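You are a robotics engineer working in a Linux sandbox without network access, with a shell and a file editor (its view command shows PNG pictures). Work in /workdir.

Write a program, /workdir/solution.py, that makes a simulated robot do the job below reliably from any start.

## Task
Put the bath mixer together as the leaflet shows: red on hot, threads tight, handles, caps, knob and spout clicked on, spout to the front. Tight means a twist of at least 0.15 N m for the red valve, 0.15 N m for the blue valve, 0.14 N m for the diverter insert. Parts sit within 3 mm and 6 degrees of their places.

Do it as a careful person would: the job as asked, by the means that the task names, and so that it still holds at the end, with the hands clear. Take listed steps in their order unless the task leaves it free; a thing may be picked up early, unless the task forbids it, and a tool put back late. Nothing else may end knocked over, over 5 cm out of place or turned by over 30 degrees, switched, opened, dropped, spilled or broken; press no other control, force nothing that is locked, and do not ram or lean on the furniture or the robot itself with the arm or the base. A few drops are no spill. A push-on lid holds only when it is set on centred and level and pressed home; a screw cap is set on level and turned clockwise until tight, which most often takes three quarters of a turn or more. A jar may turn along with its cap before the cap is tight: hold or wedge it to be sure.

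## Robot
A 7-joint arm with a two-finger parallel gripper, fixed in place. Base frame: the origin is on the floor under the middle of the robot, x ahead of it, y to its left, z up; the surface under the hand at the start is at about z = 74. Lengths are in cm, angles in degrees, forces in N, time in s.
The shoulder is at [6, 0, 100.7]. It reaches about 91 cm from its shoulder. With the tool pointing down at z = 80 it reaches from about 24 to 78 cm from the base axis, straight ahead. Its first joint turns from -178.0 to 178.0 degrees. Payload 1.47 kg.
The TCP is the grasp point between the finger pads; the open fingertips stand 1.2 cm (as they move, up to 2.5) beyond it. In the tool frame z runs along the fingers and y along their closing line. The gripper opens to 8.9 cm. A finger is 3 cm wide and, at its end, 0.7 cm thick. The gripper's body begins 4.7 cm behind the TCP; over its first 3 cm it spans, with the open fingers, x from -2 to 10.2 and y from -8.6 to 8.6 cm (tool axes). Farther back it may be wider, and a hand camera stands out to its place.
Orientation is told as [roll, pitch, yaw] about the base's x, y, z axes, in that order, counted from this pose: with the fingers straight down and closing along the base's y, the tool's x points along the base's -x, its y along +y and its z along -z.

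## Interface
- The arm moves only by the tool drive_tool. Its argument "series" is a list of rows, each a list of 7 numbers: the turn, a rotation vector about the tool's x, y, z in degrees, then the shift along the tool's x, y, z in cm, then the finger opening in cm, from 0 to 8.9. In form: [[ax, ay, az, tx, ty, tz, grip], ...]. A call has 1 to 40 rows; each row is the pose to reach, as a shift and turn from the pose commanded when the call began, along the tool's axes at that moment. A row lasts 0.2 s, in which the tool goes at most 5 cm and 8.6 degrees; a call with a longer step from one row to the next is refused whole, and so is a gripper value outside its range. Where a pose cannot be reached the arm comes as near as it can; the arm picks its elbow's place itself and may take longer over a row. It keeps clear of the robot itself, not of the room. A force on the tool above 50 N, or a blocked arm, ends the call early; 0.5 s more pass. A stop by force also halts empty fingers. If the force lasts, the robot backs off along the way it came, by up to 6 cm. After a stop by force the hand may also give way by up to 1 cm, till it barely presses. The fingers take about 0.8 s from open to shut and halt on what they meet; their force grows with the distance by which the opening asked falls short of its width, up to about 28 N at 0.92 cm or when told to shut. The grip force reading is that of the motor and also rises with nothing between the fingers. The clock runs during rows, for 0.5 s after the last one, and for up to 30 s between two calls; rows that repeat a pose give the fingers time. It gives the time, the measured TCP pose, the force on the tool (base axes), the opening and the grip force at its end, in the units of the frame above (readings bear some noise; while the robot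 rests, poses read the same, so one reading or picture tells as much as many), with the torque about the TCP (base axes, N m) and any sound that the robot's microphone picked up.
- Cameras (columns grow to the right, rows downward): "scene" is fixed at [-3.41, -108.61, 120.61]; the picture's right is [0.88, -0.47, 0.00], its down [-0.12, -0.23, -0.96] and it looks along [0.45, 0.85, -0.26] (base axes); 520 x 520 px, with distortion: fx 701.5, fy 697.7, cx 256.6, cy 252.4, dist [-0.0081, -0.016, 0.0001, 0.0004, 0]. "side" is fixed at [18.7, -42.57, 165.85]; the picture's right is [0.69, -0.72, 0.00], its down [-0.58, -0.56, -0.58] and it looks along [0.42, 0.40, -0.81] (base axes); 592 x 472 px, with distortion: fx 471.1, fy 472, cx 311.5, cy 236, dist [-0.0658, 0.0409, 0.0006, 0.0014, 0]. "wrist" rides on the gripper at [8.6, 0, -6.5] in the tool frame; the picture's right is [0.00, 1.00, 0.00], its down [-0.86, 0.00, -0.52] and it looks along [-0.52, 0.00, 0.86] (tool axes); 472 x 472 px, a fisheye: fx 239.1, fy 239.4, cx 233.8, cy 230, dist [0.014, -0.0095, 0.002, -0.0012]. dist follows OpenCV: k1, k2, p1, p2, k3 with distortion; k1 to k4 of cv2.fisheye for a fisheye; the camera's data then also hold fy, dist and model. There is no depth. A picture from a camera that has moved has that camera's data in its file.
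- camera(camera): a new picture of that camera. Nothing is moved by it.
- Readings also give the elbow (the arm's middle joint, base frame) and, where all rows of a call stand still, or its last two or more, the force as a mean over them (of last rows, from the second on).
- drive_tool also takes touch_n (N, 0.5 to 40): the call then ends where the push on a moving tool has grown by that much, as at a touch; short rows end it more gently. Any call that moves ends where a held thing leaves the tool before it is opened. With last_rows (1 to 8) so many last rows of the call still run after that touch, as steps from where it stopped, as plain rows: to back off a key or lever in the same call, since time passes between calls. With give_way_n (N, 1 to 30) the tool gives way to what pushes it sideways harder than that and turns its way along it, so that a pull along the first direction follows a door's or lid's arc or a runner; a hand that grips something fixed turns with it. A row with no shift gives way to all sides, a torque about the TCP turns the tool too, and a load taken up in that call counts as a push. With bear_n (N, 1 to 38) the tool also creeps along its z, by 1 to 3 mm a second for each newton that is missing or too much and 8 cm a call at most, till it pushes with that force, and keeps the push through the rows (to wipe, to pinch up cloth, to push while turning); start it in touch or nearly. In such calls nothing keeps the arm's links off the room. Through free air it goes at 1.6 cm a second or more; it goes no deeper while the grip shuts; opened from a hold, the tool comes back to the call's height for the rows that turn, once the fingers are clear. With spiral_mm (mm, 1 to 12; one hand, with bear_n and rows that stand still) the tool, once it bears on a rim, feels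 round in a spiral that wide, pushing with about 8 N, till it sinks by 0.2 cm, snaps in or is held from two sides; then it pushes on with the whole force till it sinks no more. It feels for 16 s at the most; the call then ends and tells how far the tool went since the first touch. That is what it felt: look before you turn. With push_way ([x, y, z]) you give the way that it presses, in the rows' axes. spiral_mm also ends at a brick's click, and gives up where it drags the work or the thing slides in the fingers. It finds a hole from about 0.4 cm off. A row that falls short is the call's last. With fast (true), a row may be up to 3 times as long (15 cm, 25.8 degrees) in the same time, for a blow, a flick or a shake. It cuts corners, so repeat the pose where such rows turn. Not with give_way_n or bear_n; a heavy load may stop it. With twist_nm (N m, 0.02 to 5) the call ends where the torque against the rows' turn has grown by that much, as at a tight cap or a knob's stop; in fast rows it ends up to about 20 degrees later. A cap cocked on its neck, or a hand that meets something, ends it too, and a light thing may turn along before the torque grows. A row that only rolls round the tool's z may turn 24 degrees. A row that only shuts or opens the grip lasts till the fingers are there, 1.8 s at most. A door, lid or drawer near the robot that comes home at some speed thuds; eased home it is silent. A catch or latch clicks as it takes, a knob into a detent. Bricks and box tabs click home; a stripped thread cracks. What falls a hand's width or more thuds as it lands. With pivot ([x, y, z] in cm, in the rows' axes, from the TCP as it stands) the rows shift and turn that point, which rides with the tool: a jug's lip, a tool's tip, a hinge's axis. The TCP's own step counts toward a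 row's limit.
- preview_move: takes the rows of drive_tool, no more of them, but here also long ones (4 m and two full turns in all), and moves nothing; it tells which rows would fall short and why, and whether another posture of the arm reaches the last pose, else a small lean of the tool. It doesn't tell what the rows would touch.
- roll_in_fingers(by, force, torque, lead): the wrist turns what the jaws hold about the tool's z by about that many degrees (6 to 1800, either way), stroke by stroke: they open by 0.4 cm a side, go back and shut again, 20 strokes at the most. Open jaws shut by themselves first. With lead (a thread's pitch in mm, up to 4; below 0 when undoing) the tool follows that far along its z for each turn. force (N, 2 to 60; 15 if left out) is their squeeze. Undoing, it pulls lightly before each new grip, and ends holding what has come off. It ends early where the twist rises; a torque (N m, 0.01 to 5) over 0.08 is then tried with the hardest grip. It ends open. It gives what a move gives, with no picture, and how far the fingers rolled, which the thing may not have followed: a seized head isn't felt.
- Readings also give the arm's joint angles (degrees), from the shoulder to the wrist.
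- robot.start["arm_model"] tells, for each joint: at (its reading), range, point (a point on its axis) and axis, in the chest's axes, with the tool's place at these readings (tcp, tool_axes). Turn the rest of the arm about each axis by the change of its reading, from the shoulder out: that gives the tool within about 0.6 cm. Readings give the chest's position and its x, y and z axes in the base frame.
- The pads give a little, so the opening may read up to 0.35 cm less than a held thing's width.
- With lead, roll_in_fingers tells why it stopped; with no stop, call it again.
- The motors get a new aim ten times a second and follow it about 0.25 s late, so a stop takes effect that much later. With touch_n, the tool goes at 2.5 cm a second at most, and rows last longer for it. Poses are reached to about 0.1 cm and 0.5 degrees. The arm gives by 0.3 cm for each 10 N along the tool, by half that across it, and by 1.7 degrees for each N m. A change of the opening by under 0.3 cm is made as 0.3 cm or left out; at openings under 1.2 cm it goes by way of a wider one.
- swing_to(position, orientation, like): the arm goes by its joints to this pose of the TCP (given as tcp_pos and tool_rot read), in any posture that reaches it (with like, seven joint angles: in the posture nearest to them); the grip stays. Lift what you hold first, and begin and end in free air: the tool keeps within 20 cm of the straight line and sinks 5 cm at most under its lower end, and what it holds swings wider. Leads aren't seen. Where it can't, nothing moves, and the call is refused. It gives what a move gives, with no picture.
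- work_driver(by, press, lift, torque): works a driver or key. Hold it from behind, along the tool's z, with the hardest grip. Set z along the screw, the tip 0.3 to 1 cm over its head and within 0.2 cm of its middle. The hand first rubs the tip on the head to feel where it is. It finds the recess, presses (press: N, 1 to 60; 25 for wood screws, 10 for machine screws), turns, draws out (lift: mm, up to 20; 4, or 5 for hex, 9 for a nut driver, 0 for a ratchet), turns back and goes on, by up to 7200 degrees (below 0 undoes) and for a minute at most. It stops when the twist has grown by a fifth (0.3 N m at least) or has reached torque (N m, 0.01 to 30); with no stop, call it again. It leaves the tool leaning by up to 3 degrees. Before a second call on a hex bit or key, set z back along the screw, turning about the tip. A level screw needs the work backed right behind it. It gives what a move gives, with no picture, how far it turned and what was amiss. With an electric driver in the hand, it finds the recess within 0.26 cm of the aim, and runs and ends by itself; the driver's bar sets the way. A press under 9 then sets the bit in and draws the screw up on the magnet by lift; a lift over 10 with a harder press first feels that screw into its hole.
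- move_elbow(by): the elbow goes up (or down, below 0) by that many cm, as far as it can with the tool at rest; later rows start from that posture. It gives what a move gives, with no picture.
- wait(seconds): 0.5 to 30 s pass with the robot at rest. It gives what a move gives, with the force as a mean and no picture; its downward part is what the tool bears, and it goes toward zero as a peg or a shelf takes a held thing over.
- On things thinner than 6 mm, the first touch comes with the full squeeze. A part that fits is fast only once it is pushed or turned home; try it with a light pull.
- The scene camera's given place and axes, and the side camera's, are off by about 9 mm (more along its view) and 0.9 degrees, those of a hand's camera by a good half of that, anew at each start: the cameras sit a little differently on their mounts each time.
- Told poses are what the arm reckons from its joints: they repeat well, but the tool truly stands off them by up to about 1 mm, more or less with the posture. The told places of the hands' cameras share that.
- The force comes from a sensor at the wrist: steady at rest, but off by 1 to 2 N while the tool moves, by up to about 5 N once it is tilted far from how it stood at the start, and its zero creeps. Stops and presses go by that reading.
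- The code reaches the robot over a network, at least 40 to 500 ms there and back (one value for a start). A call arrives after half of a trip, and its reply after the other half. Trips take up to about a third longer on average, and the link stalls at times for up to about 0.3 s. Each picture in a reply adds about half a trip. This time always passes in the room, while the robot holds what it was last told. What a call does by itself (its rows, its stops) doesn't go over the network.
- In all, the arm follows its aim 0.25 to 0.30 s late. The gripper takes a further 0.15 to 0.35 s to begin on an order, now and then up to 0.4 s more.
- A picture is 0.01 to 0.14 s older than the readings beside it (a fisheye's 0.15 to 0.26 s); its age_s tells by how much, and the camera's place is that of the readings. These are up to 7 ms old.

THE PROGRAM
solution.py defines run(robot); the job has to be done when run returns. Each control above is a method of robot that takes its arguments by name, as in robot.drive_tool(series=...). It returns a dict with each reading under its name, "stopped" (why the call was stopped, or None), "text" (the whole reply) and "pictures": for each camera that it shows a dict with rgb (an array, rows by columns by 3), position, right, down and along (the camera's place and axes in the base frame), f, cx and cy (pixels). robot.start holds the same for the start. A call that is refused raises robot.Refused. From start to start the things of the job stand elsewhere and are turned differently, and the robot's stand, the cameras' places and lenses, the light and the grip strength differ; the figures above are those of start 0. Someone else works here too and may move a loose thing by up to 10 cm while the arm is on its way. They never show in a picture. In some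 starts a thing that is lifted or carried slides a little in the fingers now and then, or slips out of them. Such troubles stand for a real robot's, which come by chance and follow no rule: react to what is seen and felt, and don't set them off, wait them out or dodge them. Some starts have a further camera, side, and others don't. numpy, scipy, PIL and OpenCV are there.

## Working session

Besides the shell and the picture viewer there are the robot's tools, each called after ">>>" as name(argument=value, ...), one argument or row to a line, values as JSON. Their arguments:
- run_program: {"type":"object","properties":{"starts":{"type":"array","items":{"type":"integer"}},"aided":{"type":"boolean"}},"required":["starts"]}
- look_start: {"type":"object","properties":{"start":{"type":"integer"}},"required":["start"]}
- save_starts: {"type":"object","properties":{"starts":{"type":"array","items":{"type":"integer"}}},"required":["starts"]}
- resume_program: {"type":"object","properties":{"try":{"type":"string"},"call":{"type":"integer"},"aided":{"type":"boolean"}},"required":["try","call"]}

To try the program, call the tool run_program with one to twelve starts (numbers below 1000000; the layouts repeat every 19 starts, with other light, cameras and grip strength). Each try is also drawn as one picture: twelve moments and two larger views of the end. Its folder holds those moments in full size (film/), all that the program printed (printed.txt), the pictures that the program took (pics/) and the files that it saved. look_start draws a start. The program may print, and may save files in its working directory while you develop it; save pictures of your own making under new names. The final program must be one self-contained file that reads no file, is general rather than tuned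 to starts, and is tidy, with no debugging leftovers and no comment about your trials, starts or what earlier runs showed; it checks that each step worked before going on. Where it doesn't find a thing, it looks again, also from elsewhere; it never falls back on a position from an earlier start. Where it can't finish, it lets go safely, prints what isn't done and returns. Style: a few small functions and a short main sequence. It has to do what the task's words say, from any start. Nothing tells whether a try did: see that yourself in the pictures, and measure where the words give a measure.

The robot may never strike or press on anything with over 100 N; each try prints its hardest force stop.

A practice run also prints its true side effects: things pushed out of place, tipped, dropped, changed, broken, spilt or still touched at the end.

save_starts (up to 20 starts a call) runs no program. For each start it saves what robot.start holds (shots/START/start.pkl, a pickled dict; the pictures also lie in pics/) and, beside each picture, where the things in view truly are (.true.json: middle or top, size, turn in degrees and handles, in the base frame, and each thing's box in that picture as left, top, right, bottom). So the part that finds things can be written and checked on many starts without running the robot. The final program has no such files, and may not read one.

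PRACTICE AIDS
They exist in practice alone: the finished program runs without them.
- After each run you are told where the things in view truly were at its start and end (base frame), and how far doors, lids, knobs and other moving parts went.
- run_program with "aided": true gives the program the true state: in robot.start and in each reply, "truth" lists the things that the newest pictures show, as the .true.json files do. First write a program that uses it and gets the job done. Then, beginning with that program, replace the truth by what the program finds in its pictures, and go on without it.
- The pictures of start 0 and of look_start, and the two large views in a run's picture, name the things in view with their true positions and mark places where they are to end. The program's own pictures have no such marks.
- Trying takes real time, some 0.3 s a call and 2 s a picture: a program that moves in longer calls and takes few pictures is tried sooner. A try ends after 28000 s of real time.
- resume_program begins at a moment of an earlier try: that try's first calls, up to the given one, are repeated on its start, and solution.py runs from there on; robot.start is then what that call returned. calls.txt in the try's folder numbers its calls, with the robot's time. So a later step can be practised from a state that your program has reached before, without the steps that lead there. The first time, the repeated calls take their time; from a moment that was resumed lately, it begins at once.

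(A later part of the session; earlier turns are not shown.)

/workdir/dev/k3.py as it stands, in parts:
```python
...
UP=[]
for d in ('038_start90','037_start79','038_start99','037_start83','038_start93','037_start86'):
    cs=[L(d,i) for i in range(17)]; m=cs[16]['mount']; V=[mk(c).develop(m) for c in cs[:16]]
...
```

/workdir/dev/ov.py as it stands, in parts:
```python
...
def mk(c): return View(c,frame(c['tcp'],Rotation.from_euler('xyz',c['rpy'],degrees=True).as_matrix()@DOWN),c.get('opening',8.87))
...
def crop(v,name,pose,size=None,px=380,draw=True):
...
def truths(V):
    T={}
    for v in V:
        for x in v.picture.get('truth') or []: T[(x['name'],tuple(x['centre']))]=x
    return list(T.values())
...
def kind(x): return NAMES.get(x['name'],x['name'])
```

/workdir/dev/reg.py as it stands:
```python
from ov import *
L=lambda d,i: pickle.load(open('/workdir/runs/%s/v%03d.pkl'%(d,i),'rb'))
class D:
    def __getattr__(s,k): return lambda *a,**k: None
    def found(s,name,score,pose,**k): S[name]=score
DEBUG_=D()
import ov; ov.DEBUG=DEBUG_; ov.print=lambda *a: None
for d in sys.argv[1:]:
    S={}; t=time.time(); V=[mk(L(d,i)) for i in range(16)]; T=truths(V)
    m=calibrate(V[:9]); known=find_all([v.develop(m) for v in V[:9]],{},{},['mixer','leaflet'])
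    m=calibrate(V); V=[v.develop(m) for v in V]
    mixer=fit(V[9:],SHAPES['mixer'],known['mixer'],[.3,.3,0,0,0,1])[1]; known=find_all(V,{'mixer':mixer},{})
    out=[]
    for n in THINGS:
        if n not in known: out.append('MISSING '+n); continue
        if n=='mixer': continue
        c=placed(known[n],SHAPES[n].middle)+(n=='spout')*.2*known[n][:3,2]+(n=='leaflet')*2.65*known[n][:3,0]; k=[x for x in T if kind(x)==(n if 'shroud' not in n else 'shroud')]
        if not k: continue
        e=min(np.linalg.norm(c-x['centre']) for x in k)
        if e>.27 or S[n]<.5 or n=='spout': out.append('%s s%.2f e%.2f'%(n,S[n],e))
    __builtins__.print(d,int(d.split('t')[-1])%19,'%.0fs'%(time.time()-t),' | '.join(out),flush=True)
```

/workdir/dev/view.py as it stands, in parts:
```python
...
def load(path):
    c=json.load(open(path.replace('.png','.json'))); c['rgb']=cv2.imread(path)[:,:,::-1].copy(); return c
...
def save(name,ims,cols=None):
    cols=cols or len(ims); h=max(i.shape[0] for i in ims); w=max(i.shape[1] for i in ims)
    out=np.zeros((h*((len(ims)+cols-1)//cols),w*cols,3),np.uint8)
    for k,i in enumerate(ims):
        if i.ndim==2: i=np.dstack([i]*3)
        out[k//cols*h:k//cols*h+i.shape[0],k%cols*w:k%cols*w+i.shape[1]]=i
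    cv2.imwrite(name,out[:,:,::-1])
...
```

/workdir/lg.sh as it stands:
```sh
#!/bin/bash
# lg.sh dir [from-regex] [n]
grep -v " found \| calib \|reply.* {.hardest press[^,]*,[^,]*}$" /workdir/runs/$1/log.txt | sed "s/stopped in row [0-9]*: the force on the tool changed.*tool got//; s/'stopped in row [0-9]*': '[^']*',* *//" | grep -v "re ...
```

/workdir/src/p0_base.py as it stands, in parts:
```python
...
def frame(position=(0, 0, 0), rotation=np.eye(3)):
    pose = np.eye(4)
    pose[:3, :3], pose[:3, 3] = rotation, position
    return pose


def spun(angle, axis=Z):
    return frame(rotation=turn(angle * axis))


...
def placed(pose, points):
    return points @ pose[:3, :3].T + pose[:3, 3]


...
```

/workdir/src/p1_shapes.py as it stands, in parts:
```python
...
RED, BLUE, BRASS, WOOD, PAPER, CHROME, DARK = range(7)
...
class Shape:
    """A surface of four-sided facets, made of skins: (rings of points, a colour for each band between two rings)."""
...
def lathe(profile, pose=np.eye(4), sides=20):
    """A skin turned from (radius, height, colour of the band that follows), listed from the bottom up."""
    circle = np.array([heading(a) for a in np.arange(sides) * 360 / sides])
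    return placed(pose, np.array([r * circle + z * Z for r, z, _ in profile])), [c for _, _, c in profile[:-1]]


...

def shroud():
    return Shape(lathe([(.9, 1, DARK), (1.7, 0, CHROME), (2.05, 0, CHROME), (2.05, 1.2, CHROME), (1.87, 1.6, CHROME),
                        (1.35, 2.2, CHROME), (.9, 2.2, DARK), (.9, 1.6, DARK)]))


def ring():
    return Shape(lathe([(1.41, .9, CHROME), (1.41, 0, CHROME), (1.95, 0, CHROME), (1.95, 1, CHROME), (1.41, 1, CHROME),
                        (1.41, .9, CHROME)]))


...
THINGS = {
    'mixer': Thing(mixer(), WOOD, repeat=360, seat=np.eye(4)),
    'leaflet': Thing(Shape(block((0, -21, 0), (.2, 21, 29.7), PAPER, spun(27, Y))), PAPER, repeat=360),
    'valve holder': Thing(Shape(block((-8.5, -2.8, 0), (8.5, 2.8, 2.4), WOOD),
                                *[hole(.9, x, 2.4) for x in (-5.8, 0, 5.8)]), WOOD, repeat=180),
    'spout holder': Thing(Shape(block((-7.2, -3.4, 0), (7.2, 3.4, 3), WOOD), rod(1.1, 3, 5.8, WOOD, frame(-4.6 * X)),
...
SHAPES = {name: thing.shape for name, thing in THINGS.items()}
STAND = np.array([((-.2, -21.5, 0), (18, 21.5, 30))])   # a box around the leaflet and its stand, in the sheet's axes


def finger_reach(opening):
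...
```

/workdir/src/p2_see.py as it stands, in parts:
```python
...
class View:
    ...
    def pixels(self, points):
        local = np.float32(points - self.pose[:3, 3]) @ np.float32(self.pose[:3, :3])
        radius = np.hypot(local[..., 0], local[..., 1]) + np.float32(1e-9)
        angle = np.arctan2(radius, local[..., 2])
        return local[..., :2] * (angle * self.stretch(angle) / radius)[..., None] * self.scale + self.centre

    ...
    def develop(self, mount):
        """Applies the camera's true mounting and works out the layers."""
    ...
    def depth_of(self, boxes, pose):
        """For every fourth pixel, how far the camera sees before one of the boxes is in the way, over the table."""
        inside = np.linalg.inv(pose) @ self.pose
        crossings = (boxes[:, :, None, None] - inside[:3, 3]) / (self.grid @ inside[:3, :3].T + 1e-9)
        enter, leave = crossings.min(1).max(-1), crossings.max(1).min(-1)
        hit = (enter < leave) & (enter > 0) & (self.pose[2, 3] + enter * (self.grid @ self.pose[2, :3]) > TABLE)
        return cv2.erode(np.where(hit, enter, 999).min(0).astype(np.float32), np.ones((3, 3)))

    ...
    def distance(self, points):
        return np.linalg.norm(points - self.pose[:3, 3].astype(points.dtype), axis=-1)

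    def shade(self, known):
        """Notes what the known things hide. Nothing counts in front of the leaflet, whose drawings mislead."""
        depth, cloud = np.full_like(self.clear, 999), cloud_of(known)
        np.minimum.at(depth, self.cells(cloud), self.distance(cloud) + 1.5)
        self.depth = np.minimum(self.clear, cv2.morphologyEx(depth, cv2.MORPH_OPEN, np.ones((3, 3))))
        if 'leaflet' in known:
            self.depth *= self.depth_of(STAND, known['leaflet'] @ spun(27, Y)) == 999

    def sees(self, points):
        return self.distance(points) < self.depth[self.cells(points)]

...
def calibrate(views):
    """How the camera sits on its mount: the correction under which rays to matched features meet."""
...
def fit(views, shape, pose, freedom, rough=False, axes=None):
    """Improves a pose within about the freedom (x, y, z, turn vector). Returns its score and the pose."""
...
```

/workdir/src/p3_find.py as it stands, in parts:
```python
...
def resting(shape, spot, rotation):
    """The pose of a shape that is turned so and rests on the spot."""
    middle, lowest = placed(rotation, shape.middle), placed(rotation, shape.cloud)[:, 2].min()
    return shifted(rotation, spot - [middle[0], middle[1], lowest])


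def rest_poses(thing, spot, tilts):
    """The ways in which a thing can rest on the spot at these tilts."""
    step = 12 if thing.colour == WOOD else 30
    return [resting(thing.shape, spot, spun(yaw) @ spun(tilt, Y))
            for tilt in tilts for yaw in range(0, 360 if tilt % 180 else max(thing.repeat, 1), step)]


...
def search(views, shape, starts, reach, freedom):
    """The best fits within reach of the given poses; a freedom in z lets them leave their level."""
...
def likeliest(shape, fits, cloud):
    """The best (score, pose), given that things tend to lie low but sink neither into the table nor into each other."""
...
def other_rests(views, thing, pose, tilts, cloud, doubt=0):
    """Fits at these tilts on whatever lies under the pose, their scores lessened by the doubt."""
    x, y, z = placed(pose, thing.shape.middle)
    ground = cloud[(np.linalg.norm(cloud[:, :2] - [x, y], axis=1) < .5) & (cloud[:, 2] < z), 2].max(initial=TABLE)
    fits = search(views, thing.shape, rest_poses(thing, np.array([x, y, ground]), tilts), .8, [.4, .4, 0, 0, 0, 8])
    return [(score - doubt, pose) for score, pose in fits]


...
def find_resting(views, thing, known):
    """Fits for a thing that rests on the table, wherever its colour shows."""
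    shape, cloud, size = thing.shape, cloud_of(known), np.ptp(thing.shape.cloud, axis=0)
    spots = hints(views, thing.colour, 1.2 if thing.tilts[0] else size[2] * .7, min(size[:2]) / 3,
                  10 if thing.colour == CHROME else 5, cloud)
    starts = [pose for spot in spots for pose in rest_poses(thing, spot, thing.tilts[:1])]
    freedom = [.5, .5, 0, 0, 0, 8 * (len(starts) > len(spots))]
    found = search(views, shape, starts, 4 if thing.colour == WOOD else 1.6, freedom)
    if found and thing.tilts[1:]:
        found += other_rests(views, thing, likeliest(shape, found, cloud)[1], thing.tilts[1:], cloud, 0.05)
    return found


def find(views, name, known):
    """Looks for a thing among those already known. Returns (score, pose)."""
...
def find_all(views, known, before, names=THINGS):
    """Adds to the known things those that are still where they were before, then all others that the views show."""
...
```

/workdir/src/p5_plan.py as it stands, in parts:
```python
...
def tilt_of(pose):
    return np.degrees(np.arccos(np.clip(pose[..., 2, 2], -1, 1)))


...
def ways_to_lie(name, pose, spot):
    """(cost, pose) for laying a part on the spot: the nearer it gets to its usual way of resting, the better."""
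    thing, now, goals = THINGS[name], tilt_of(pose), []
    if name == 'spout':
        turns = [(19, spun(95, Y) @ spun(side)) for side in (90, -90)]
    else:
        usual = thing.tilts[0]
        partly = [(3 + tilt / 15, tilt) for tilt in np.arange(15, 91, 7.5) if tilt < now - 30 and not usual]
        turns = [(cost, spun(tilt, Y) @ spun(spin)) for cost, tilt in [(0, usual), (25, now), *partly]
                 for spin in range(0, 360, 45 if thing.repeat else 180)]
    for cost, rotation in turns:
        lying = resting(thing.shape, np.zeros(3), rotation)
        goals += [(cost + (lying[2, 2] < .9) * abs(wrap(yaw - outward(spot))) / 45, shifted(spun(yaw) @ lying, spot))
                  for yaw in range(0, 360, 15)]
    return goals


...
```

```bash
cd /workdir/dev; export OMP_NUM_THREADS=1 OPENBLAS_NUM_THREADS=1; cat > groups.py <<'E'
from ov import *
from PIL import Image
import re
L=lambda d,i: pickle.load(open('/workdir/runs/%s/v%03d.pkl'%(d,i),'rb'))
def aim(c,dist=17):
    return np.array(c['position'])+dist*np.array(c['along'])
def groups(d):
    """runs of views aimed at one point"""
    fs=sorted(glob.glob('/workdir/runs/%s/v*.pkl'%d)); out=[]; cur=[]
    for i in range(len(fs)):
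        c=L(d,i); c.pop('rgb'); p=np.array(c['position']); a=np.array(c['along']); t=(75.2-p[2])/a[2]; hit=p+t*a
        if c['opening']>8.5 and t<26 and cur and np.linalg.norm(hit-cur[0][1])<1.5: cur.append((i,hit,c))
        else:
            if len(cur)>=3: out.append(cur)
            cur=[(i,hit,c)] if c['opening']>8.5 and t<26 else []
    if len(cur)>=3: out.append(cur)
    res=[]
    for g in out:
        hit=np.mean([h for _,h,_ in g],0); T=[x for _,_,c in g for x in c['truth'] or []]
        x=min(T,key=lambda x:np.linalg.norm(hit-x['centre'])) if T else None
        if x and np.linalg.norm(hit-x['centre'])>3: x=None
        res.append((d,[i for i,_,_ in g][:4],hit,x))
    return res
if __name__=='__main__':
    G=[g for d in sys.argv[1:] for g in groups(d)]; pickle.dump(G,open('/tmp/groups.pkl','wb'))
    for n,(d,ns,hit,x) in enumerate(G): print(n,d[-3:],ns,hit[:2].round(1),x and (kind(x),x['tilt']))
E
python3 groups.py 042_start215 042_start221 042_start224 042_start229
```

```text
0 215 [19, 20, 21, 22] [42.  37.6] ('knob', 84)
1 215 [26, 27, 28, 29] [42.  37.6] ('knob', 180)
2 215 [33, 34, 35, 36] [45.5 -8.5] ('red cap', 90)
3 215 [40, 41, 42, 43] [45.4 -7.5] ('red cap', 180)
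4 215 [47, 48, 49, 50] [ 40.  -37.5] None
5 215 [54, 55, 56, 57] [ 40.  -37.5] None
6 215 [61, 62, 63, 64] [ 40.  -37.5] None
7 215 [68, 69, 70, 71] [40. 24.] ('shroud', 90)
8 215 [75, 76, 77, 78] [40. 24.] None
9 215 [82, 83, 84, 85] [ 43. -17.] None
10 215 [89, 90, 91, 92] [ 42.9 -17. ] None
11 215 [113, 114, 115, 116] [45.9 -6. ] None
12 215 [137, 138, 139, 140] [40.1 24.1] None
13 215 [153, 154, 155, 156] [38.4 22.3] ('shroud', 180)
14 215 [164, 165, 166, 167] [40.  23.1] ('shroud', 90)
15 215 [190, 191, 192, 193] [ 40.6 -39.3] ('blue handle', 0)
16 215 [199, 200, 201, 202] [47.3 -7.5] ('red cap', 180)
17 215 [206, 207, 208, 209] [42.9 17. ] ('red cap', 43)
18 215 [213, 214, 215, 216] [42.5 18.1] ('red cap', 0)
19 215 [239, 240, 241, 242] [ 50.3 -12.5] None
20 215 [263, 264, 265, 266] [41.9 37.4] ('knob', 180)
21 215 [274, 275, 276, 277] [41.9 37.6] ('knob', 84)
22 221 [19, 20, 21, 22] [48.1 31.9] ('knob', 84)
23 221 [26, 27, 28, 29] [48.1 32.4] ('knob', 180)
24 221 [33, 34, 35, 36] [ 40.1 -37.6] ('red cap', 0)
25 221 [40, 41, 42, 43] [ 40.1 -37.6] None
26 221 [48, 49, 50, 51] [40.1 37.5] None
27 221 [55, 56, 57, 58] [40.2 37.5] None
28 221 [62, 63, 64, 65] [40.1 37.5] None
29 221 [69, 70, 71, 72] [40.1 28.5] ('shroud', 90)
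30 221 [76, 77, 78, 79] [40.1 28.4] ('shroud', 180)
31 221 [83, 84, 85, 86] [46.1 -3.6] ('ring', 90)
32 221 [90, 91, 92, 93] [46.1 -3.6] ('ring', 180)
33 221 [131, 132, 133, 134] [39.7 27.9] ('shroud', 180)
34 221 [147, 148, 149, 150] [41.4 30.5] ('shroud', 0)
35 221 [168, 169, 170, 171] [ 44.9 -27.2] ('red handle', 0)
36 221 [184, 185, 186, 187] [ 40.1 -32.8] ('red cap', 90)
37 221 [203, 204, 205, 206] [47.9 32.1] None
38 221 [210, 211, 212, 213] [47.6 32.4] None
39 224 [19, 20, 21, 22] [ 40.  -29.5] ('knob', 84)
40 224 [26, 27, 28, 29] [ 40.5 -30.5] ('knob', 180)
41 224 [33, 34, 35, 36] [ 41.5 -20. ] ('red cap', 90)
42 224 [40, 41, 42, 43] [ 41.5 -19.9] ('red cap', 180)
43 224 [47, 48, 49, 50] [ 44.  -37.5] None
44 224 [54, 55, 56, 57] [ 44.  -37.5] None
45 224 [61, 62, 63, 64] [ 44.  -37.5] None
46 224 [68, 69, 70, 71] [40.  37.6] ('shroud', 90)
47 224 [75, 76, 77, 78] [40.  37.6] ('shroud', 180)
48 224 [82, 83, 84, 85] [43.5 15.6] ('ring', 90)
49 224 [89, 90, 91, 92] [43.5 15.5] ('ring', 180)
50 224 [121, 122, 123, 124] [53.5  8.1] ('red valve', 90)
51 224 [145, 146, 147, 148] [40.  37.4] ('shroud', 180)
52 224 [152, 153, 154, 155] [40.  37.6] ('shroud', 90)
53 224 [171, 172, 173, 174] [ 41.3 -20.3] ('red cap', 180)
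54 224 [178, 179, 180, 181] [40.5 26. ] ('red cap', 180)
55 224 [185, 186, 187, 188] [41.5 28.1] ('red cap', 180)
56 224 [192, 193, 194, 195] [42.  30.6] ('red cap', 180)
57 224 [199, 200, 201, 202] [43.  32.6] ('red cap', 90)
58 224 [218, 219, 220, 221] [ 40.2 -30.2] ('knob', 180)
59 224 [225, 226, 227, 228] [ 40.  -30.4] ('knob', 84)
60 229 [19, 20, 21, 22] [50.6 27.9] ('knob', 84)
61 229 [26, 27, 28, 29] [50.5 27.9] ('knob', 180)
62 229 [33, 34, 35, 36] [ 40.  -23.6] ('red cap', 0)
63 229 [40, 41, 42, 43] [ 40.1 -23.6] ('red cap', 0)
64 229 [47, 48, 49, 50] [ 40.  -23.5] ('red cap', 90)
65 229 [54, 55, 56, 57] [40.1 28.5] None
66 229 [61, 62, 63, 64] [40.5 30.5] None
67 229 [68, 69, 70, 71] [41.6 33. ] None
68 229 [75, 76, 77, 78] [54.6 19.5] ('shroud', 90)
69 229 [85, 86, 87, 88] [54.6 19.5] None
70 229 [92, 93, 94, 95] [54.5 19.4] None
71 229 [138, 139, 140, 141] [64.8  2.8] None
72 229 [145, 146, 147, 148] [ 44.  -13.6] None
73 229 [170, 171, 172, 173] [22.4  3.9] None
74 229 [174, 175, 176, 177] [68.4 12.5] None
75 229 [178, 179, 180, 181] [50.5 27.7] None
76 229 [182, 183, 184, 185] [22.1  4.1] None
77 229 [196, 197, 198, 199] [22.4  3.9] None
78 229 [200, 201, 202, 203] [68.5 12.4] None
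79 229 [204, 205, 206, 207] [50.5 27.6] None
80 229 [208, 209, 210, 211] [22.1  3.7] None
81 229 [221, 222, 223, 224] [22.4  3.8] None
82 229 [225, 226, 227, 228] [68.5 12.5] None
83 229 [229, 230, 231, 232] [50.5 27.7] None
84 229 [233, 234, 235, 236] [22.1  4.1] None
85 229 [247, 248, 249, 250] [22.5  4.1] None
86 229 [251, 252, 253, 254] [68.5 12.5] None
87 229 [255, 256, 257, 258] [50.6 27.6] None
88 229 [268, 269, 270, 271] [22.4  3.9] None
89 229 [272, 273, 274, 275] [68.6 12.4] None
90 229 [276, 277, 278, 279] [50.6 27.6] None
91 229 [280, 281, 282, 283] [22.1  3.9] None
```

```bash
cd /workdir/dev; export OMP_NUM_THREADS=1 OPENBLAS_NUM_THREADS=1; cat > sheet.py <<'E'
from groups import *
G=pickle.load(open('/tmp/groups.pkl','rb'))
def vs(n):
    d,ns,hit,x=G[n]; cs=[L(d,i) for i in ns]; return [mk(c).develop(c['mount']) for c in cs]
def posed(n,name,tilt):
    V=vs(n); th=THINGS[name]; hit=G[n][3]['centre'] if G[n][3] else G[n][2]
    s,p=max(search(V,th.shape,rest_poses(th,np.array([*hit[:2],74]),[tilt]),1.2,np.array([.4,.4,0,0,0,8])),key=lambda f:f[0])
    return V,fit(V,th.shape,p,[.1,.1,0,0,0,3*(tilt%180>0)])[1]
def sheet(items,out='/tmp/k.png',px=260,draw=False):
    rows=[]
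    for n,name,tilt in items:
        V,p=posed(n,name,tilt); r=[np.clip(crop(v,name,p,px=px,draw=draw)*1.4,0,255).astype(np.uint8) for v in V]
        rows.append(np.hstack(r+[r[0]*0]*(4-len(r))))
    Image.fromarray(np.vstack(rows)).save(out)
E
python3 - <<'E'
from sheet import *
sheet([(74,'red shroud',180),(30,'red shroud',180),(47,'red shroud',180),(29,'red shroud',90),(46,'red shroud',90)],'/tmp/k.png',px=240)
sheet([(32,'ring',0),(49,'ring',0),(19,'ring',0),(31,'ring',90),(48,'ring',90)],'/tmp/k2.png',px=240)
E
```

```text
(no output)
```

View /tmp/k.png

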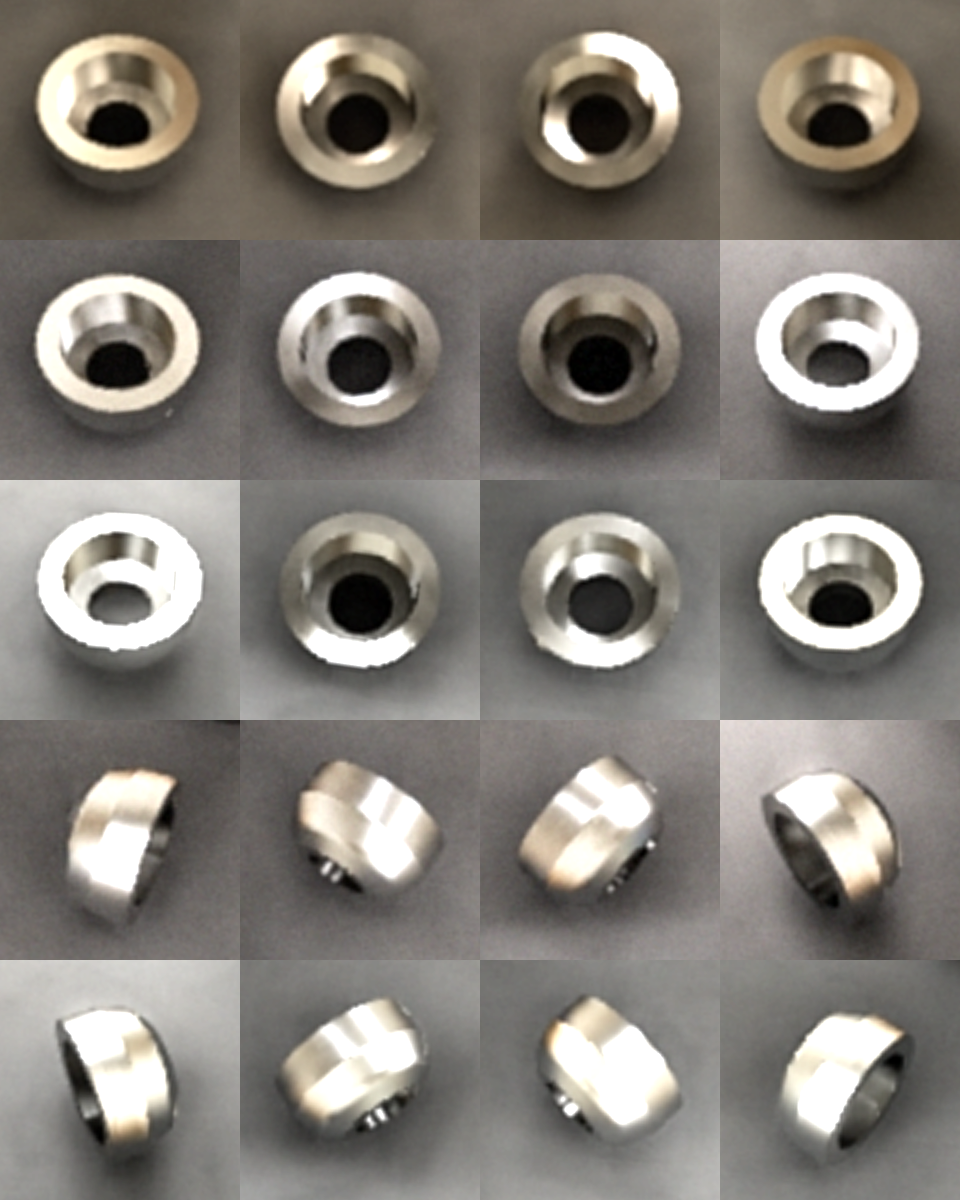

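View /tmp/k2.png

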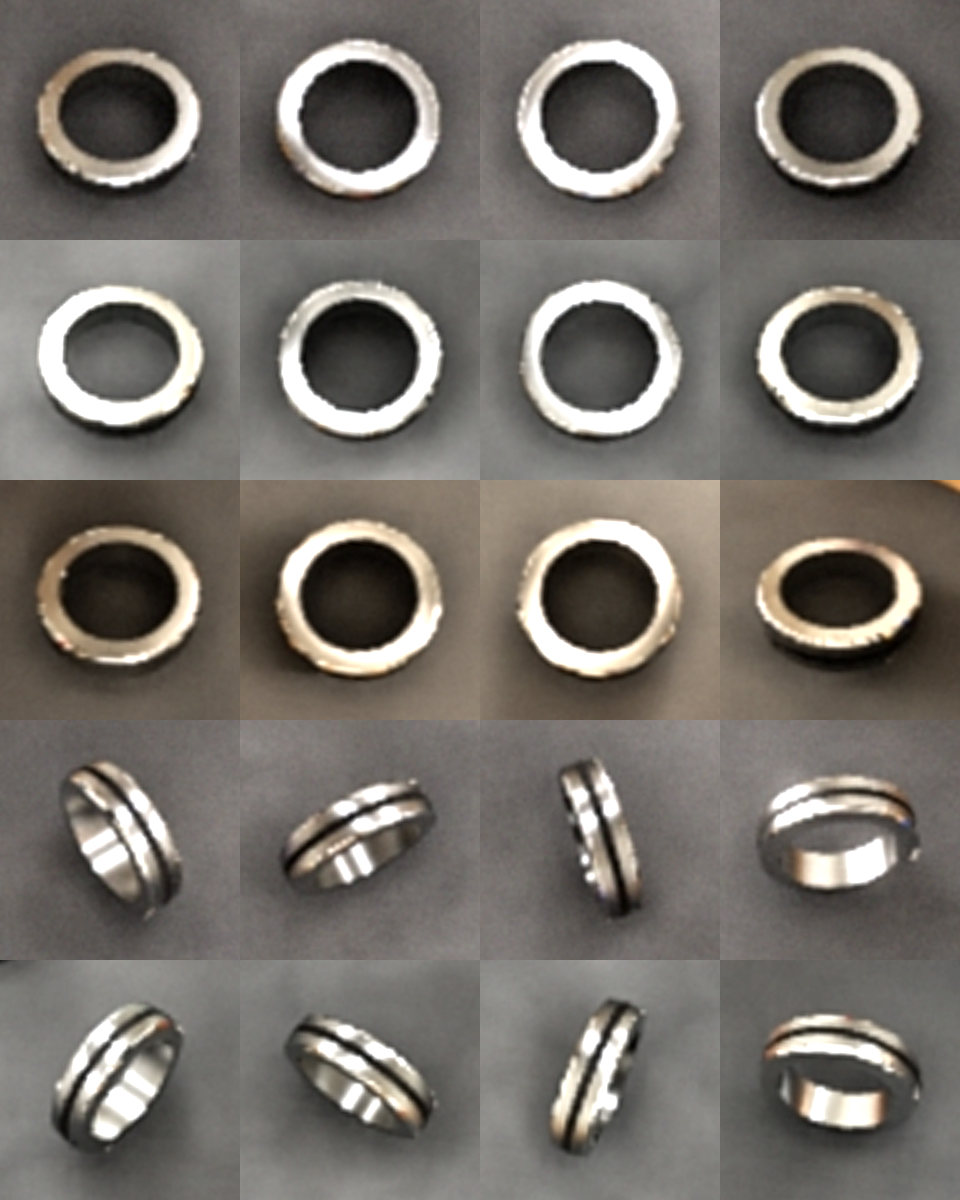

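```bash
cd /workdir/dev; export OMP_NUM_THREADS=1 OPENBLAS_NUM_THREADS=1; cat > s3.py <<'E'
from sheet import *
N='red shroud'
ODD=[posed(n,N,t) for n,t in ((74,180),(78,180),(8,180),(30,180),(47,180),(13,180),(7,90),(29,90),(46,90),(68,90))]
UP=[posed(34,N,0)]
for d in ('038_start90','037_start79','038_start99','037_start83'):
    cs=[L(d,i) for i in range(17)]; m=cs[16]['mount']; V=[mk(c).develop(m) for c in cs[:16]]
    x=[x for x in truths(V) if kind(x)=='shroud'][0]; p=resting(SHAPES[N],np.array([*x['centre'][:2],74]),np.eye(4))
    V=sorted(V,key=lambda v:v.distance(p[:3,3])+99*(not v.sees(p[:3,3]+2*Z)))[:5]; UP.append((V,p))
def model(ri=1.45,z2=1.1,z3=1.6,rh=.9,za=1.2,rb=1.87,zb=1.6,rt=1.35,ro=2.05):
    return Shape(lathe([(rh,z3,CHROME),(ri,z2,CHROME),(ri,0,CHROME),(ro,0,CHROME),(2.05,za,CHROME),(rb,zb,CHROME),(rt,2.2,CHROME),(rh,2.2,DARK),(rh,z3,DARK)]))
def flip(sh,p): return p@frame(sh.middle)@spun(180,Y)@frame(-sh.middle)
def rate(sh,both=False):
    a=np.array([fit(V,sh,p,[.08,.08,0,0,0,2*(abs(p[2,2])<.9)])[0] for V,p in ODD+UP])
    if not both: return a
    return '\n',a,'\n',np.array([fit(V,sh,flip(sh,p),[.15,.15,0,0,0,3*(abs(p[2,2])<.9)])[0] for V,p in ODD+UP])
print('old',*rate(SHAPES[N],1)); print('new',*rate(model(),1))
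P=dict(ri=1.45,z2=1.1,z3=1.6,rh=.9,za=1.2,rb=1.87,zb=1.6,rt=1.35,ro=2.05); f=lambda P:(lambda a:a[:10].mean()+a[10:].mean())(rate(model(**P))); best=f(P)
for it in range(2):
    for k in P:
        for dlt in (.05,-.05):
            for _ in range(6):
                Q={**P,k:round(P[k]+dlt*(2 if k in('z2','z3') else 1),3)}
                if Q['z3']>2.15: break
                s=f(Q)
                if s>best+.003: best,P=s,Q
                else: break
    print(best,P,flush=True)
print('fit',*rate(model(**P),1))
sheet([(3,'red cap',180),(42,'red cap',180),(2,'red cap',90),(41,'red cap',90),(17,'red cap',43)],'/tmp/k.png',px=240)
E
time python3 s3.py; cd ..; ./lg.sh 042_start224 "===== red cap" 60 | grep -v "spot\|option"
```

```text
old 
 [0.69 0.68 0.68 0.74 0.75 0.67 0.97 0.96 1.   0.98 0.99 1.01 0.82 0.91 1.03] 
 [0.47 0.46 0.45 0.45 0.49 0.45 0.64 0.64 0.67 0.71 0.39 0.46 0.36 0.56 0.44]
new 
 [0.78 0.78 0.82 0.85 0.88 0.8  0.89 0.85 0.94 0.94 0.98 1.   0.83 0.92 1.02] 
 [0.47 0.47 0.46 0.45 0.49 0.46 0.63 0.64 0.65 0.71 0.47 0.5  0.47 0.6  0.55]
1.8664556152043077 {'ri': 1.45, 'z2': 1.3, 'z3': 1.6, 'rh': 0.85, 'za': 1.2, 'rb': 1.87, 'zb': 1.6, 'rt': 1.3, 'ro': 2.1}
1.8664556152043077 {'ri': 1.45, 'z2': 1.3, 'z3': 1.6, 'rh': 0.85, 'za': 1.2, 'rb': 1.87, 'zb': 1.6, 'rt': 1.3, 'ro': 2.1}
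fit 
 [0.84 0.83 0.89 0.92 0.95 0.87 0.91 0.86 0.92 0.96 1.   1.01 0.85 0.94 1.05] 
 [0.48 0.46 0.45 0.43 0.47 0.46 0.62 0.65 0.65 0.72 0.44 0.47 0.44 0.58 0.53]
819/1774 ===== red cap
832/1791 plan 17.99 [ 40.52 -19.37 76.77] yaw -50 lean 60 roll -0 open 3.9 -> [38.59 25.49 76.4 ] yaw 195 lean -30 roll -0
842/1834 gripped v177 o 2.24 e [ 0.04 -0.03 -0.01] tilt 180 yaw 120.0 
856/1860 NEW PLACE red index cap [42.8, 26.7, 74.8] tilt 180
865/1871 plan 17.98 [41.74 26.15 76.77] yaw 30 lean 60 roll 0 open 3.9 -> [40.51 26.29 76.4 ] yaw 240 lean -30 roll -0
875/1914 gripped v184 o 2.24 e [-0.05 -0.06 -0. ] tilt 180 yaw -5.0 
889/1937 NEW PLACE red index cap [42.9, 30.5, 74.8] tilt 180
898/1947 plan 17.95 [41.81 29.85 76.77] yaw 32 lean 60 roll 0 open 3.9 -> [41.01 28.79 76.4 ] yaw 240 lean -30 roll -0
909/1991 gripped v191 o 2.24 e [ 0. -0.05 0. ] tilt 180 yaw -176.0 
923/2014 NEW PLACE red index cap [43.1, 32.5, 74.8] tilt 180
932/2024 plan 17.94 [42.31 31.65 76.77] yaw 47 lean 60 roll 0 open 3.9 -> [42.01 30.79 76.4 ] yaw 240 lean -30 roll -0
943/2068 gripped v198 o 2.24 e [-0.11 -0.07 0. ] tilt 180 yaw 34.0 
966/2102 plan 8.27 [44.01 34.09 77.08] yaw 58 lean -15 roll 0 open 3.9 -> [60.14 11.11 90.16] yaw 15 lean 75 roll 0
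974/2117 gripped v205 o 2.24 e [-0.04 0.08 -0.05] tilt 90 yaw 150.0 
980/2125 above v206 o 2.24 e [0.08 0.03 0.05] tilt 1 yaw 28.0 
983/2128 touched v207 o 2.24 e [0. 0.03 0.04] tilt 0 yaw 28.0 from goal [-0. -0.04 0.11]
991/2141 top 0.12 0
994/2146 reply [61.97, 11.59, 91.38] [-0.5, -0.1, 11.5] 0.0 {'heard': 'snap'}
995/2147 press [-0.8 -0.7 15.3] 0.01 1
997/2149 true [([62.0, 11.5, 88.1], 29.0, 0)]
997/2149 ===== blue cap
997/2149 plan 1.2 [41.24 -2.43 77.15] yaw 0 lean 0 roll 0 open 3.9 -> [62. -3.39 90.6 ] yaw 0 lean 0 roll 0
1005/2158 gripped v210 o 2.24 e [-0.05 0.03 0. ] tilt 0 yaw -105.0 
1010/2164 above v211 o 2.24 e [-0.08 -0.05 -0.02] tilt 0 yaw -105.0 
1011/2165 reply [62.03, -3.46, 90.51] [3.3, -0.6, -0.9] 2.24 {'heard': 'snap'}
1013/2166 touched v212 o 2.24 e [-0.09 -0.05 -0.01] tilt 0 yaw -104.0 from goal [ 0.09 -0.06 -0.14]
1019/2175 top -0.0 1
1023/2181 press [ 0.5 0.3 14.7] -0.02 1
1025/2183 true [([62.0, -3.5, 88.1], -104.0, 0)]
1025/2183 ===== ring
1025/2183 plan 1.25 [43.13 15.41 76.65] yaw 0 lean 0 roll 0 open 5.5 -> [61.58 3.68 84.45] yaw 45 lean 0 roll 0
1034/2193 gripped v215 o 3.87 e [-0.06 0.01 0. ] tilt 180 yaw 40.0 
1039/2200 above v216 o 3.87 e [-0.08 -0.06 0.01] tilt 180 yaw 85.0 
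1042/2203 touched v217 o 3.83 e [-0.1 -0.04 0.03] tilt 180 yaw 87.0 from goal [ 0. 0.04 -0.03]
1050/2213 top 0.01 0
1051/2215 press [ 0.1 -0.5 5.2] 0.01 0
real	0m37.769s
user	0m35.644s
sys	0m0.745s
```

View /tmp/k.png

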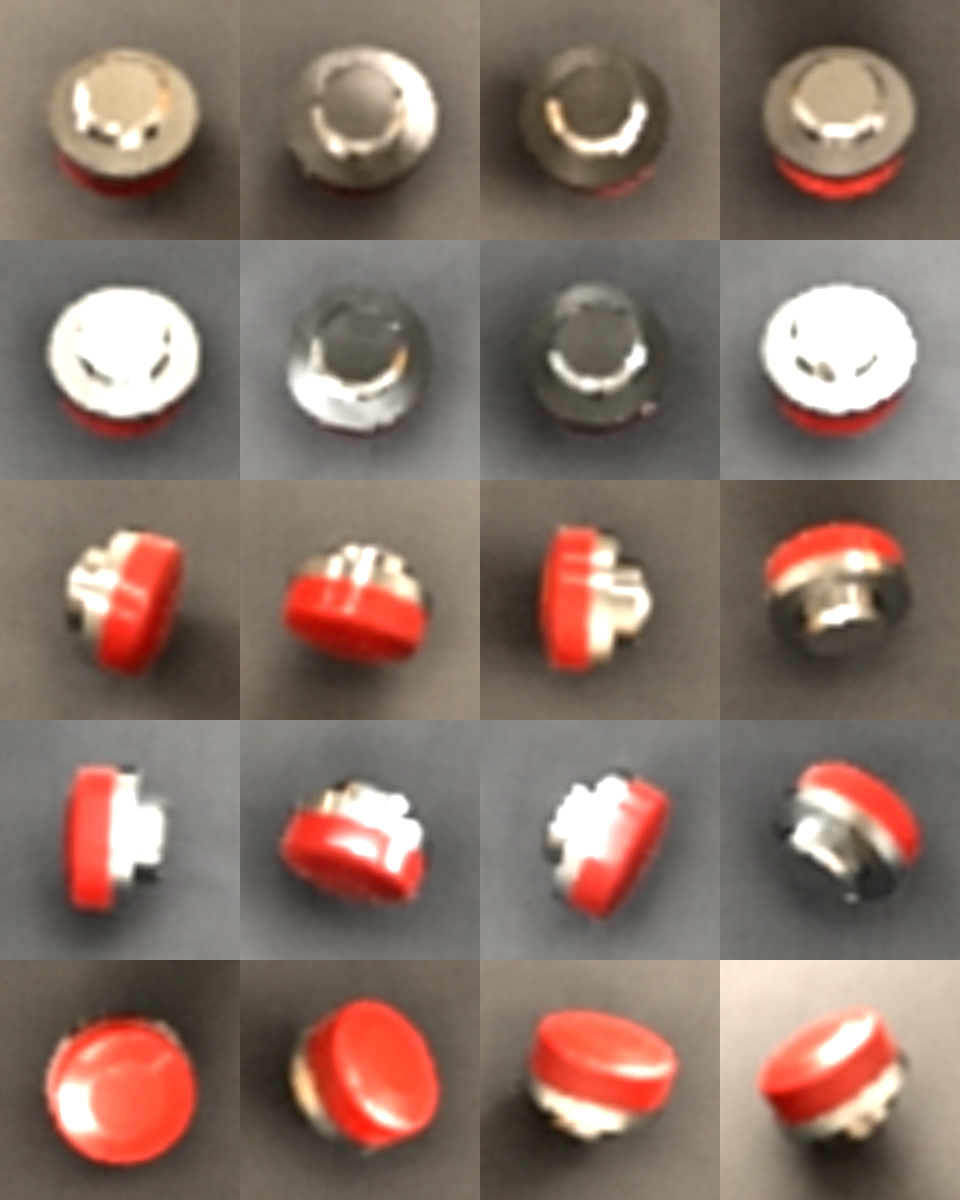

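```bash
cd /workdir; python3 - <<'E'
import glob,re,collections
R=[]
for f in sorted(glob.glob('runs/0[234][0-9]*/log.txt')):
    if f<'runs/024': continue
    G=collections.OrderedDict()
    for l in open(f):
        m=re.match(r'(\d+)/\d+ +option (\D+) (-?[\d.]+) \[([^\]]*)\] tilt (\d+) (?:true-est \[([^\]]*)\])?',l)
        if m: G.setdefault(m[1],[]).append((float(m[3]),m[2],int(m[5]),m[6] and round(sum(float(x)**2 for x in m[6].split())**.5,2)))
    for k,v in G.items(): R.append((*max(v,key=lambda x:x[0]),f[5:17],k))
good=sorted(r for r in R if r[3] is not None and r[3]<.6); bad=sorted((r for r in R if r[3] is not None and r[3]>=.6),reverse=True)
print(len(good),len(bad)); [print('good',r) for r in good[:14]]; [print('bad',r) for r in bad[:14]]
E
cat dev/edge.py | head -20
```

```text
254 42
good (0.36, 'spout', 3, 0.59, '032_start63/', '341')
good (0.43, 'blue valve', 88, 0.09, '038_start93/', '218')
good (0.45, 'blue valve', 88, 0.08, '038_start93/', '244')
good (0.46, 'spout', 92, 0.5, '031_start61/', '818')
good (0.48, 'spout', 93, 0.04, '031_start61/', '899')
good (0.48, 'spout', 94, 0.22, '024_start42/', '594')
good (0.5, 'spout', 92, 0.1, '031_start61/', '701')
good (0.5, 'spout', 92, 0.17, '031_start61/', '83')
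good (0.5, 'spout', 93, 0.12, '031_start61/', '744')
good (0.5, 'spout', 97, 0.27, '024_start42/', '1095')
good (0.5, 'spout', 100, 0.32, '024_start42/', '1027')
good (0.51, 'spout', 92, 0.2, '031_start61/', '629')
good (0.51, 'spout', 97, 0.18, '031_start61/', '1019')
good (0.52, 'spout', 98, 0.2, '031_start61/', '565')
bad (0.63, 'spout', 85, 1.07, '024_start42/', '1145')
bad (0.63, 'spout', 9, 58.15, '031_start61/', '929')
bad (0.63, 'spout', 7, 58.03, '031_start61/', '921')
bad (0.59, 'spout', 79, 0.76, '024_start42/', '1152')
bad (0.58, 'spout', 91, 0.96, '024_start42/', '992')
bad (0.58, 'knob', 83, 6.53, '024_start41/', '735')
bad (0.57, 'knob', 83, 6.58, '024_start41/', '803')
bad (0.54, 'spout', 6, 58.01, '031_start61/', '847')
bad (0.53, 'spout', 24, 59.33, '031_start61/', '840')
bad (0.52, 'spout', 0, 0.84, '033_start61/', '232')
bad (0.51, 'knob', 180, 4.81, '024_start41/', '664')
bad (0.51, 'knob', 180, 4.75, '024_start41/', '926')
bad (0.51, 'knob', 180, 4.72, '024_start41/', '722')
bad (0.5, 'knob', 180, 4.76, '024_start41/', '868')
from ov import *
from PIL import Image
ims=[]
for d in ('034_start76','034_start77','034_start84','034_start89'):
    C=rund(d)[:9]; V=[mk(c) for c in C]; m=rund(d)[20]['mount']
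    P=np.stack(np.meshgrid(np.arange(110,0,-.4),np.arange(75,-75,-.4),[74.],indexing='ij'),-1)[:,:,0].astype(np.float32)
    best=np.full(P.shape[:2],999.); im=np.zeros((*P.shape[:2],3),np.uint8)
    for v in V:
        v.develop(m); dist=np.where(v.sees(P),v.distance(P),999); s=cv2.remap(v.picture['rgb'],v.pixels(P),None,cv2.INTER_LINEAR)
        im[dist<best]=s[dist<best]; best=np.minimum(best,dist)
    for x in (20,30): im[int((110-x)/.4),::4]=(255,0,0)
    for y in (-50,50): im[::4,int((75-y)/.4)]=(255,0,0)
    ims.append(im)
Image.fromarray(np.vstack([np.hstack(ims[:2]),np.hstack(ims[2:])])).resize((1125,825)).save('/tmp/top.png')
```

```bash
cd /workdir/dev; export OMP_NUM_THREADS=1 OPENBLAS_NUM_THREADS=1; python3 - <<'E'
from groups import *
rows=[]
for d in ('042_start229','042_start215','038_start99','037_start79','038_start93','037_start86'):
    cs=[L(d,i) for i in range(17)]; m=cs[16]['mount']; V=[mk(c).develop(m) for c in cs[:9]]
    v=min(V,key=lambda v:v.pose[0,3]+abs(v.pose[1,3]-10)*.1)
    xs=np.arange(10,45,.125); ys=np.arange(-20,40,.125); P=np.stack(np.meshgrid(xs,ys,[74.],indexing='ij'),-1)[:,:,0]
    mp=v.pixels(P); im=cv2.remap(v.picture['rgb'],mp[...,0],mp[...,1],cv2.INTER_LINEAR).copy()
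    for x in (15,20,25,30): cv2.line(im,(0,int((x-10)*8)),(60,int((x-10)*8)),(255,255,0),1); cv2.putText(im,str(x),(62,int((x-10)*8)+4),0,.4,(255,255,0))
    rows.append(im)
Image.fromarray(np.vstack([np.hstack(rows[:3]),np.hstack(rows[3:])])).save('/tmp/k.png')
E
```

```text
(no output)
```

View /tmp/k.png

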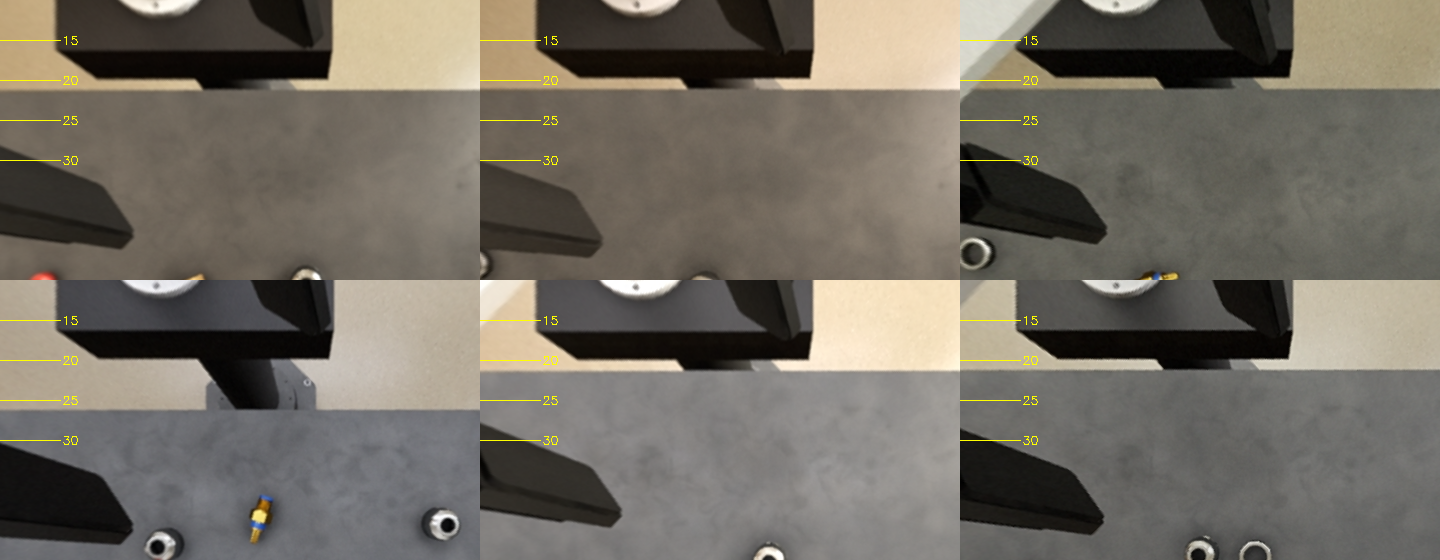

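```bash
cd /workdir; python3 - <<'E'
def sub(p,old,new):
    s=open(p).read(); assert s.count(old)==1,(p,old); open(p,'w').write(s.replace(old,new))
s=open('src/p1_shapes.py').read()
sub('src/p1_shapes.py',s[s.index('def shroud():'):s.index('def ring():')],'''def shroud():
    return Shape(lathe([(.87, 1.6, CHROME), (1.45, 1.3, CHROME), (1.45, 0, CHROME), (2.05, 0, CHROME),
                        (2.05, 1.2, CHROME), (1.87, 1.6, CHROME), (1.33, 2.2, CHROME), (.87, 2.2, DARK),
                        (.87, 1.6, DARK)]))


''')
sub('src/p1_shapes.py',"in the sheet's axes\n","in the sheet's axes\nOFF_TABLE = np.array([((-99, -99, 0), (22, 99, 199))])  # a box around the robot, up to the table's front edge\n")
sub('src/p2_see.py','''Nothing counts in front of the leaflet, whose drawings mislead."""''','''Nothing counts against the leaflet or the floor, which mislead."""''')
sub('src/p2_see.py','''        if 'leaflet' in known:
''','''        self.depth *= self.depth_of(OFF_TABLE, np.eye(4)) == 999
        if 'leaflet' in known:
''')
sub('src/p3_find.py','''    if found and thing.tilts[1:]:
        found += other_rests(views, thing, likeliest(shape, found, cloud)[1], thing.tilts[1:], cloud, 0.05)
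    return found
''','''    if found and thing.tilts[1:]:
        score, best = likeliest(shape, found, cloud)
        for pose in [best] if score > 0.6 else [pose for _, pose in found]:
            found += other_rests(views, thing, pose, thing.tilts[1:], cloud, 0.05)
    return found
''')
sub('src/p5_plan.py','(3 + tilt / 15, tilt)','(3 + (tilt / 35) ** 2, tilt)')
E
cd dev; export OMP_NUM_THREADS=1 OPENBLAS_NUM_THREADS=1; cat > reg2.py <<'E'
from groups import *
import ov
class D:
    def __getattr__(s,k): return lambda *a,**k: None
    def found(s,name,score,pose,**k): S[name]=score
ov.DEBUG=D(); ov.print=lambda *a: None
for d in sys.argv[1:]:
    n=[i for i in range(140) if 'truth' in (c:=L(d,i)) and not c['known']][9]
    S={}; t=time.time(); V=[mk(L(d,i)) for i in range(n,n+16)]
    m=calibrate(V[:9]); known=find_all([v.develop(m) for v in V[:9]],{},{},['mixer','leaflet'])
    m=calibrate(V); V=[v.develop(m) for v in V]
    mixer=fit(V[9:],SHAPES['mixer'],known['mixer'],[.3,.3,0,0,0,1])[1]; known=find_all(V,{'mixer':mixer},{})
    __builtins__.print(d,n,'%.0fs'%(time.time()-t),' | '.join('%s %.2f %s t%.0f'%(k,S[k],placed(known[k],SHAPES[k].middle)[:2].round(1),tilt_of(known[k])) for k in('red shroud','blue shroud','ring','knob','red cap','blue handle')),flush=True)
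E
(python3 reg2.py 042_start229 042_start215 042_start221 042_start224 > /tmp/r2.out 2>&1; T=180 python3 odd.py 5 8 red_cap knob red_shroud blue_handle | bash fmt.sh >> /tmp/r2.out) &
timeout 570 python3 reg.py $(cd ../runs; ls -d 037_* 038_* 034_start8[0-5]); wait; cat /tmp/r2.out
```

```text
034_start80 4 36s spout s0.92 e0.18 | insert s0.48 e0.09
034_start84 8 33s spout s0.70 e0.08 | blue valve s0.47 e0.11 | insert s0.50 e0.19
034_start85 9 36s spout s0.87 e0.21
037_start78 2 31s spout s0.67 e0.18 | knob s1.01 e0.32
037_start79 3 27s spout s0.65 e0.16
037_start81 5 30s spout s0.73 e0.16
037_start82 6 30s spout s0.67 e0.13
037_start83 7 28s spout s0.72 e0.03
037_start86 10 29s spout s0.72 e0.03
037_start87 11 30s spout s0.69 e0.11
037_start96 1 31s spout s0.62 e0.10
038_start104 9 40s spout holder s0.75 e0.32 | spout s0.87 e0.21
038_start90 14 29s spout s0.72 e0.10
038_start91 15 31s leaflet s1.11 e0.40 | spout s0.66 e0.16
038_start92 16 29s spout s0.69 e0.12 | blue valve s0.50 e0.03
038_start93 17 31s spout s0.66 e0.20 | blue valve s0.47 e0.11
038_start94 18 29s spout s0.61 e0.17 | insert s0.46 e0.21
038_start95 0 27s spout s0.69 e0.03
042_start229 100 31s red shroud 0.79 [45.1 18.3] t0 | blue shroud 0.73 [68.4 12.5] t180 | ring 1.07 [50.3 19.3] t0 | knob 0.92 [50.4 28. ] t180 | red cap 0.63 [ 40.2 -23.1] t90 | blue handle 0.64 [44.  35.2] t0
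042_start215 94 32s red shroud 0.81 [74.8 29.9] t0 | blue shroud 0.87 [40.1 24.1] t180 | ring 1.22 [ 43.3 -16.8] t0 | knob 0.76 [41.9 37.3] t0 | red cap 0.82 [45.1 -6.8] t180 | blue handle 0.71 [ 42.3 -39.9] t0
042_start221 95 37s red shroud 0.88 [46.1 21.1] t0 | blue shroud 0.85 [39.5 28. ] t180 | ring 1.24 [46.3 -4. ] t0 | knob 0.93 [47.7 32.3] t180 | red cap 0.56 [ 39.9 -32.7] t90 | blue handle 0.54 [42.1 39.8] t0
042_start224 94 30s red shroud 0.88 [39.5 23.2] t0 | blue shroud 0.85 [40.  37.4] t180 | ring 1.15 [43.7 15.4] t0 | knob 0.88 [ 40.2 -30.3] t180 | red cap 0.78 [ 41.3 -20.4] t180 | blue handle 0.65 [ 45.7 -40.3] t0
   L12 [52.  1.] t180 d3.6 red cap 46s  [18.8 w2.2 l60>l-30 t180>90]  [8.3 w2.2 l-15>l75 t90>0] 
   L10 [73. 22.] t180 d4.2 knob 35 [20.7 w2.4 l60>l-30 t180>90]  [8.8 w2.4 l-30>l52 t83>0] 
   L9 [58. 24.] t180 d0.1 red shroud 49s  [18.1 w4.1 l60>l-30 t180>90]  [7.1 w4.1 l-30>l60 t90>0] 
   L1 [ 62. -45.] t180 d7.7 blue handle 24s  [22.2 w5.9 l-30>l60 t180>90]  [4.4 w4.7 l-27>l30 t58>0] 
   L0 [47. -1.] t180 d8.8 red cap 39s  [18.7 w2.2 l60>l-30 t180>90]  [8.3 w2.2 l-15>l75 t90>0] 
   L3 [70. 26.] t180 d1.1 knob 52 [27.2 w2.4 l0>l0 t180>180]  [18.0 w2.4 l60>l-30 t180>90]  [8.8 w2.4 l-30>l52 t83>0] 
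   L12 [34.  5.] t180 d15.5 red shroud 72s  [16.8 w4.1 l60>l-30 t180>90]  [7.1 w4.1 l-30>l60 t90>0] 
   L13 [ 71. -32.] t180 d10.1 blue handle 21s  [22.2 w5.9 l-30>l60 t180>90]  [4.4 w4.7 l-27>l30 t58>0] 
```

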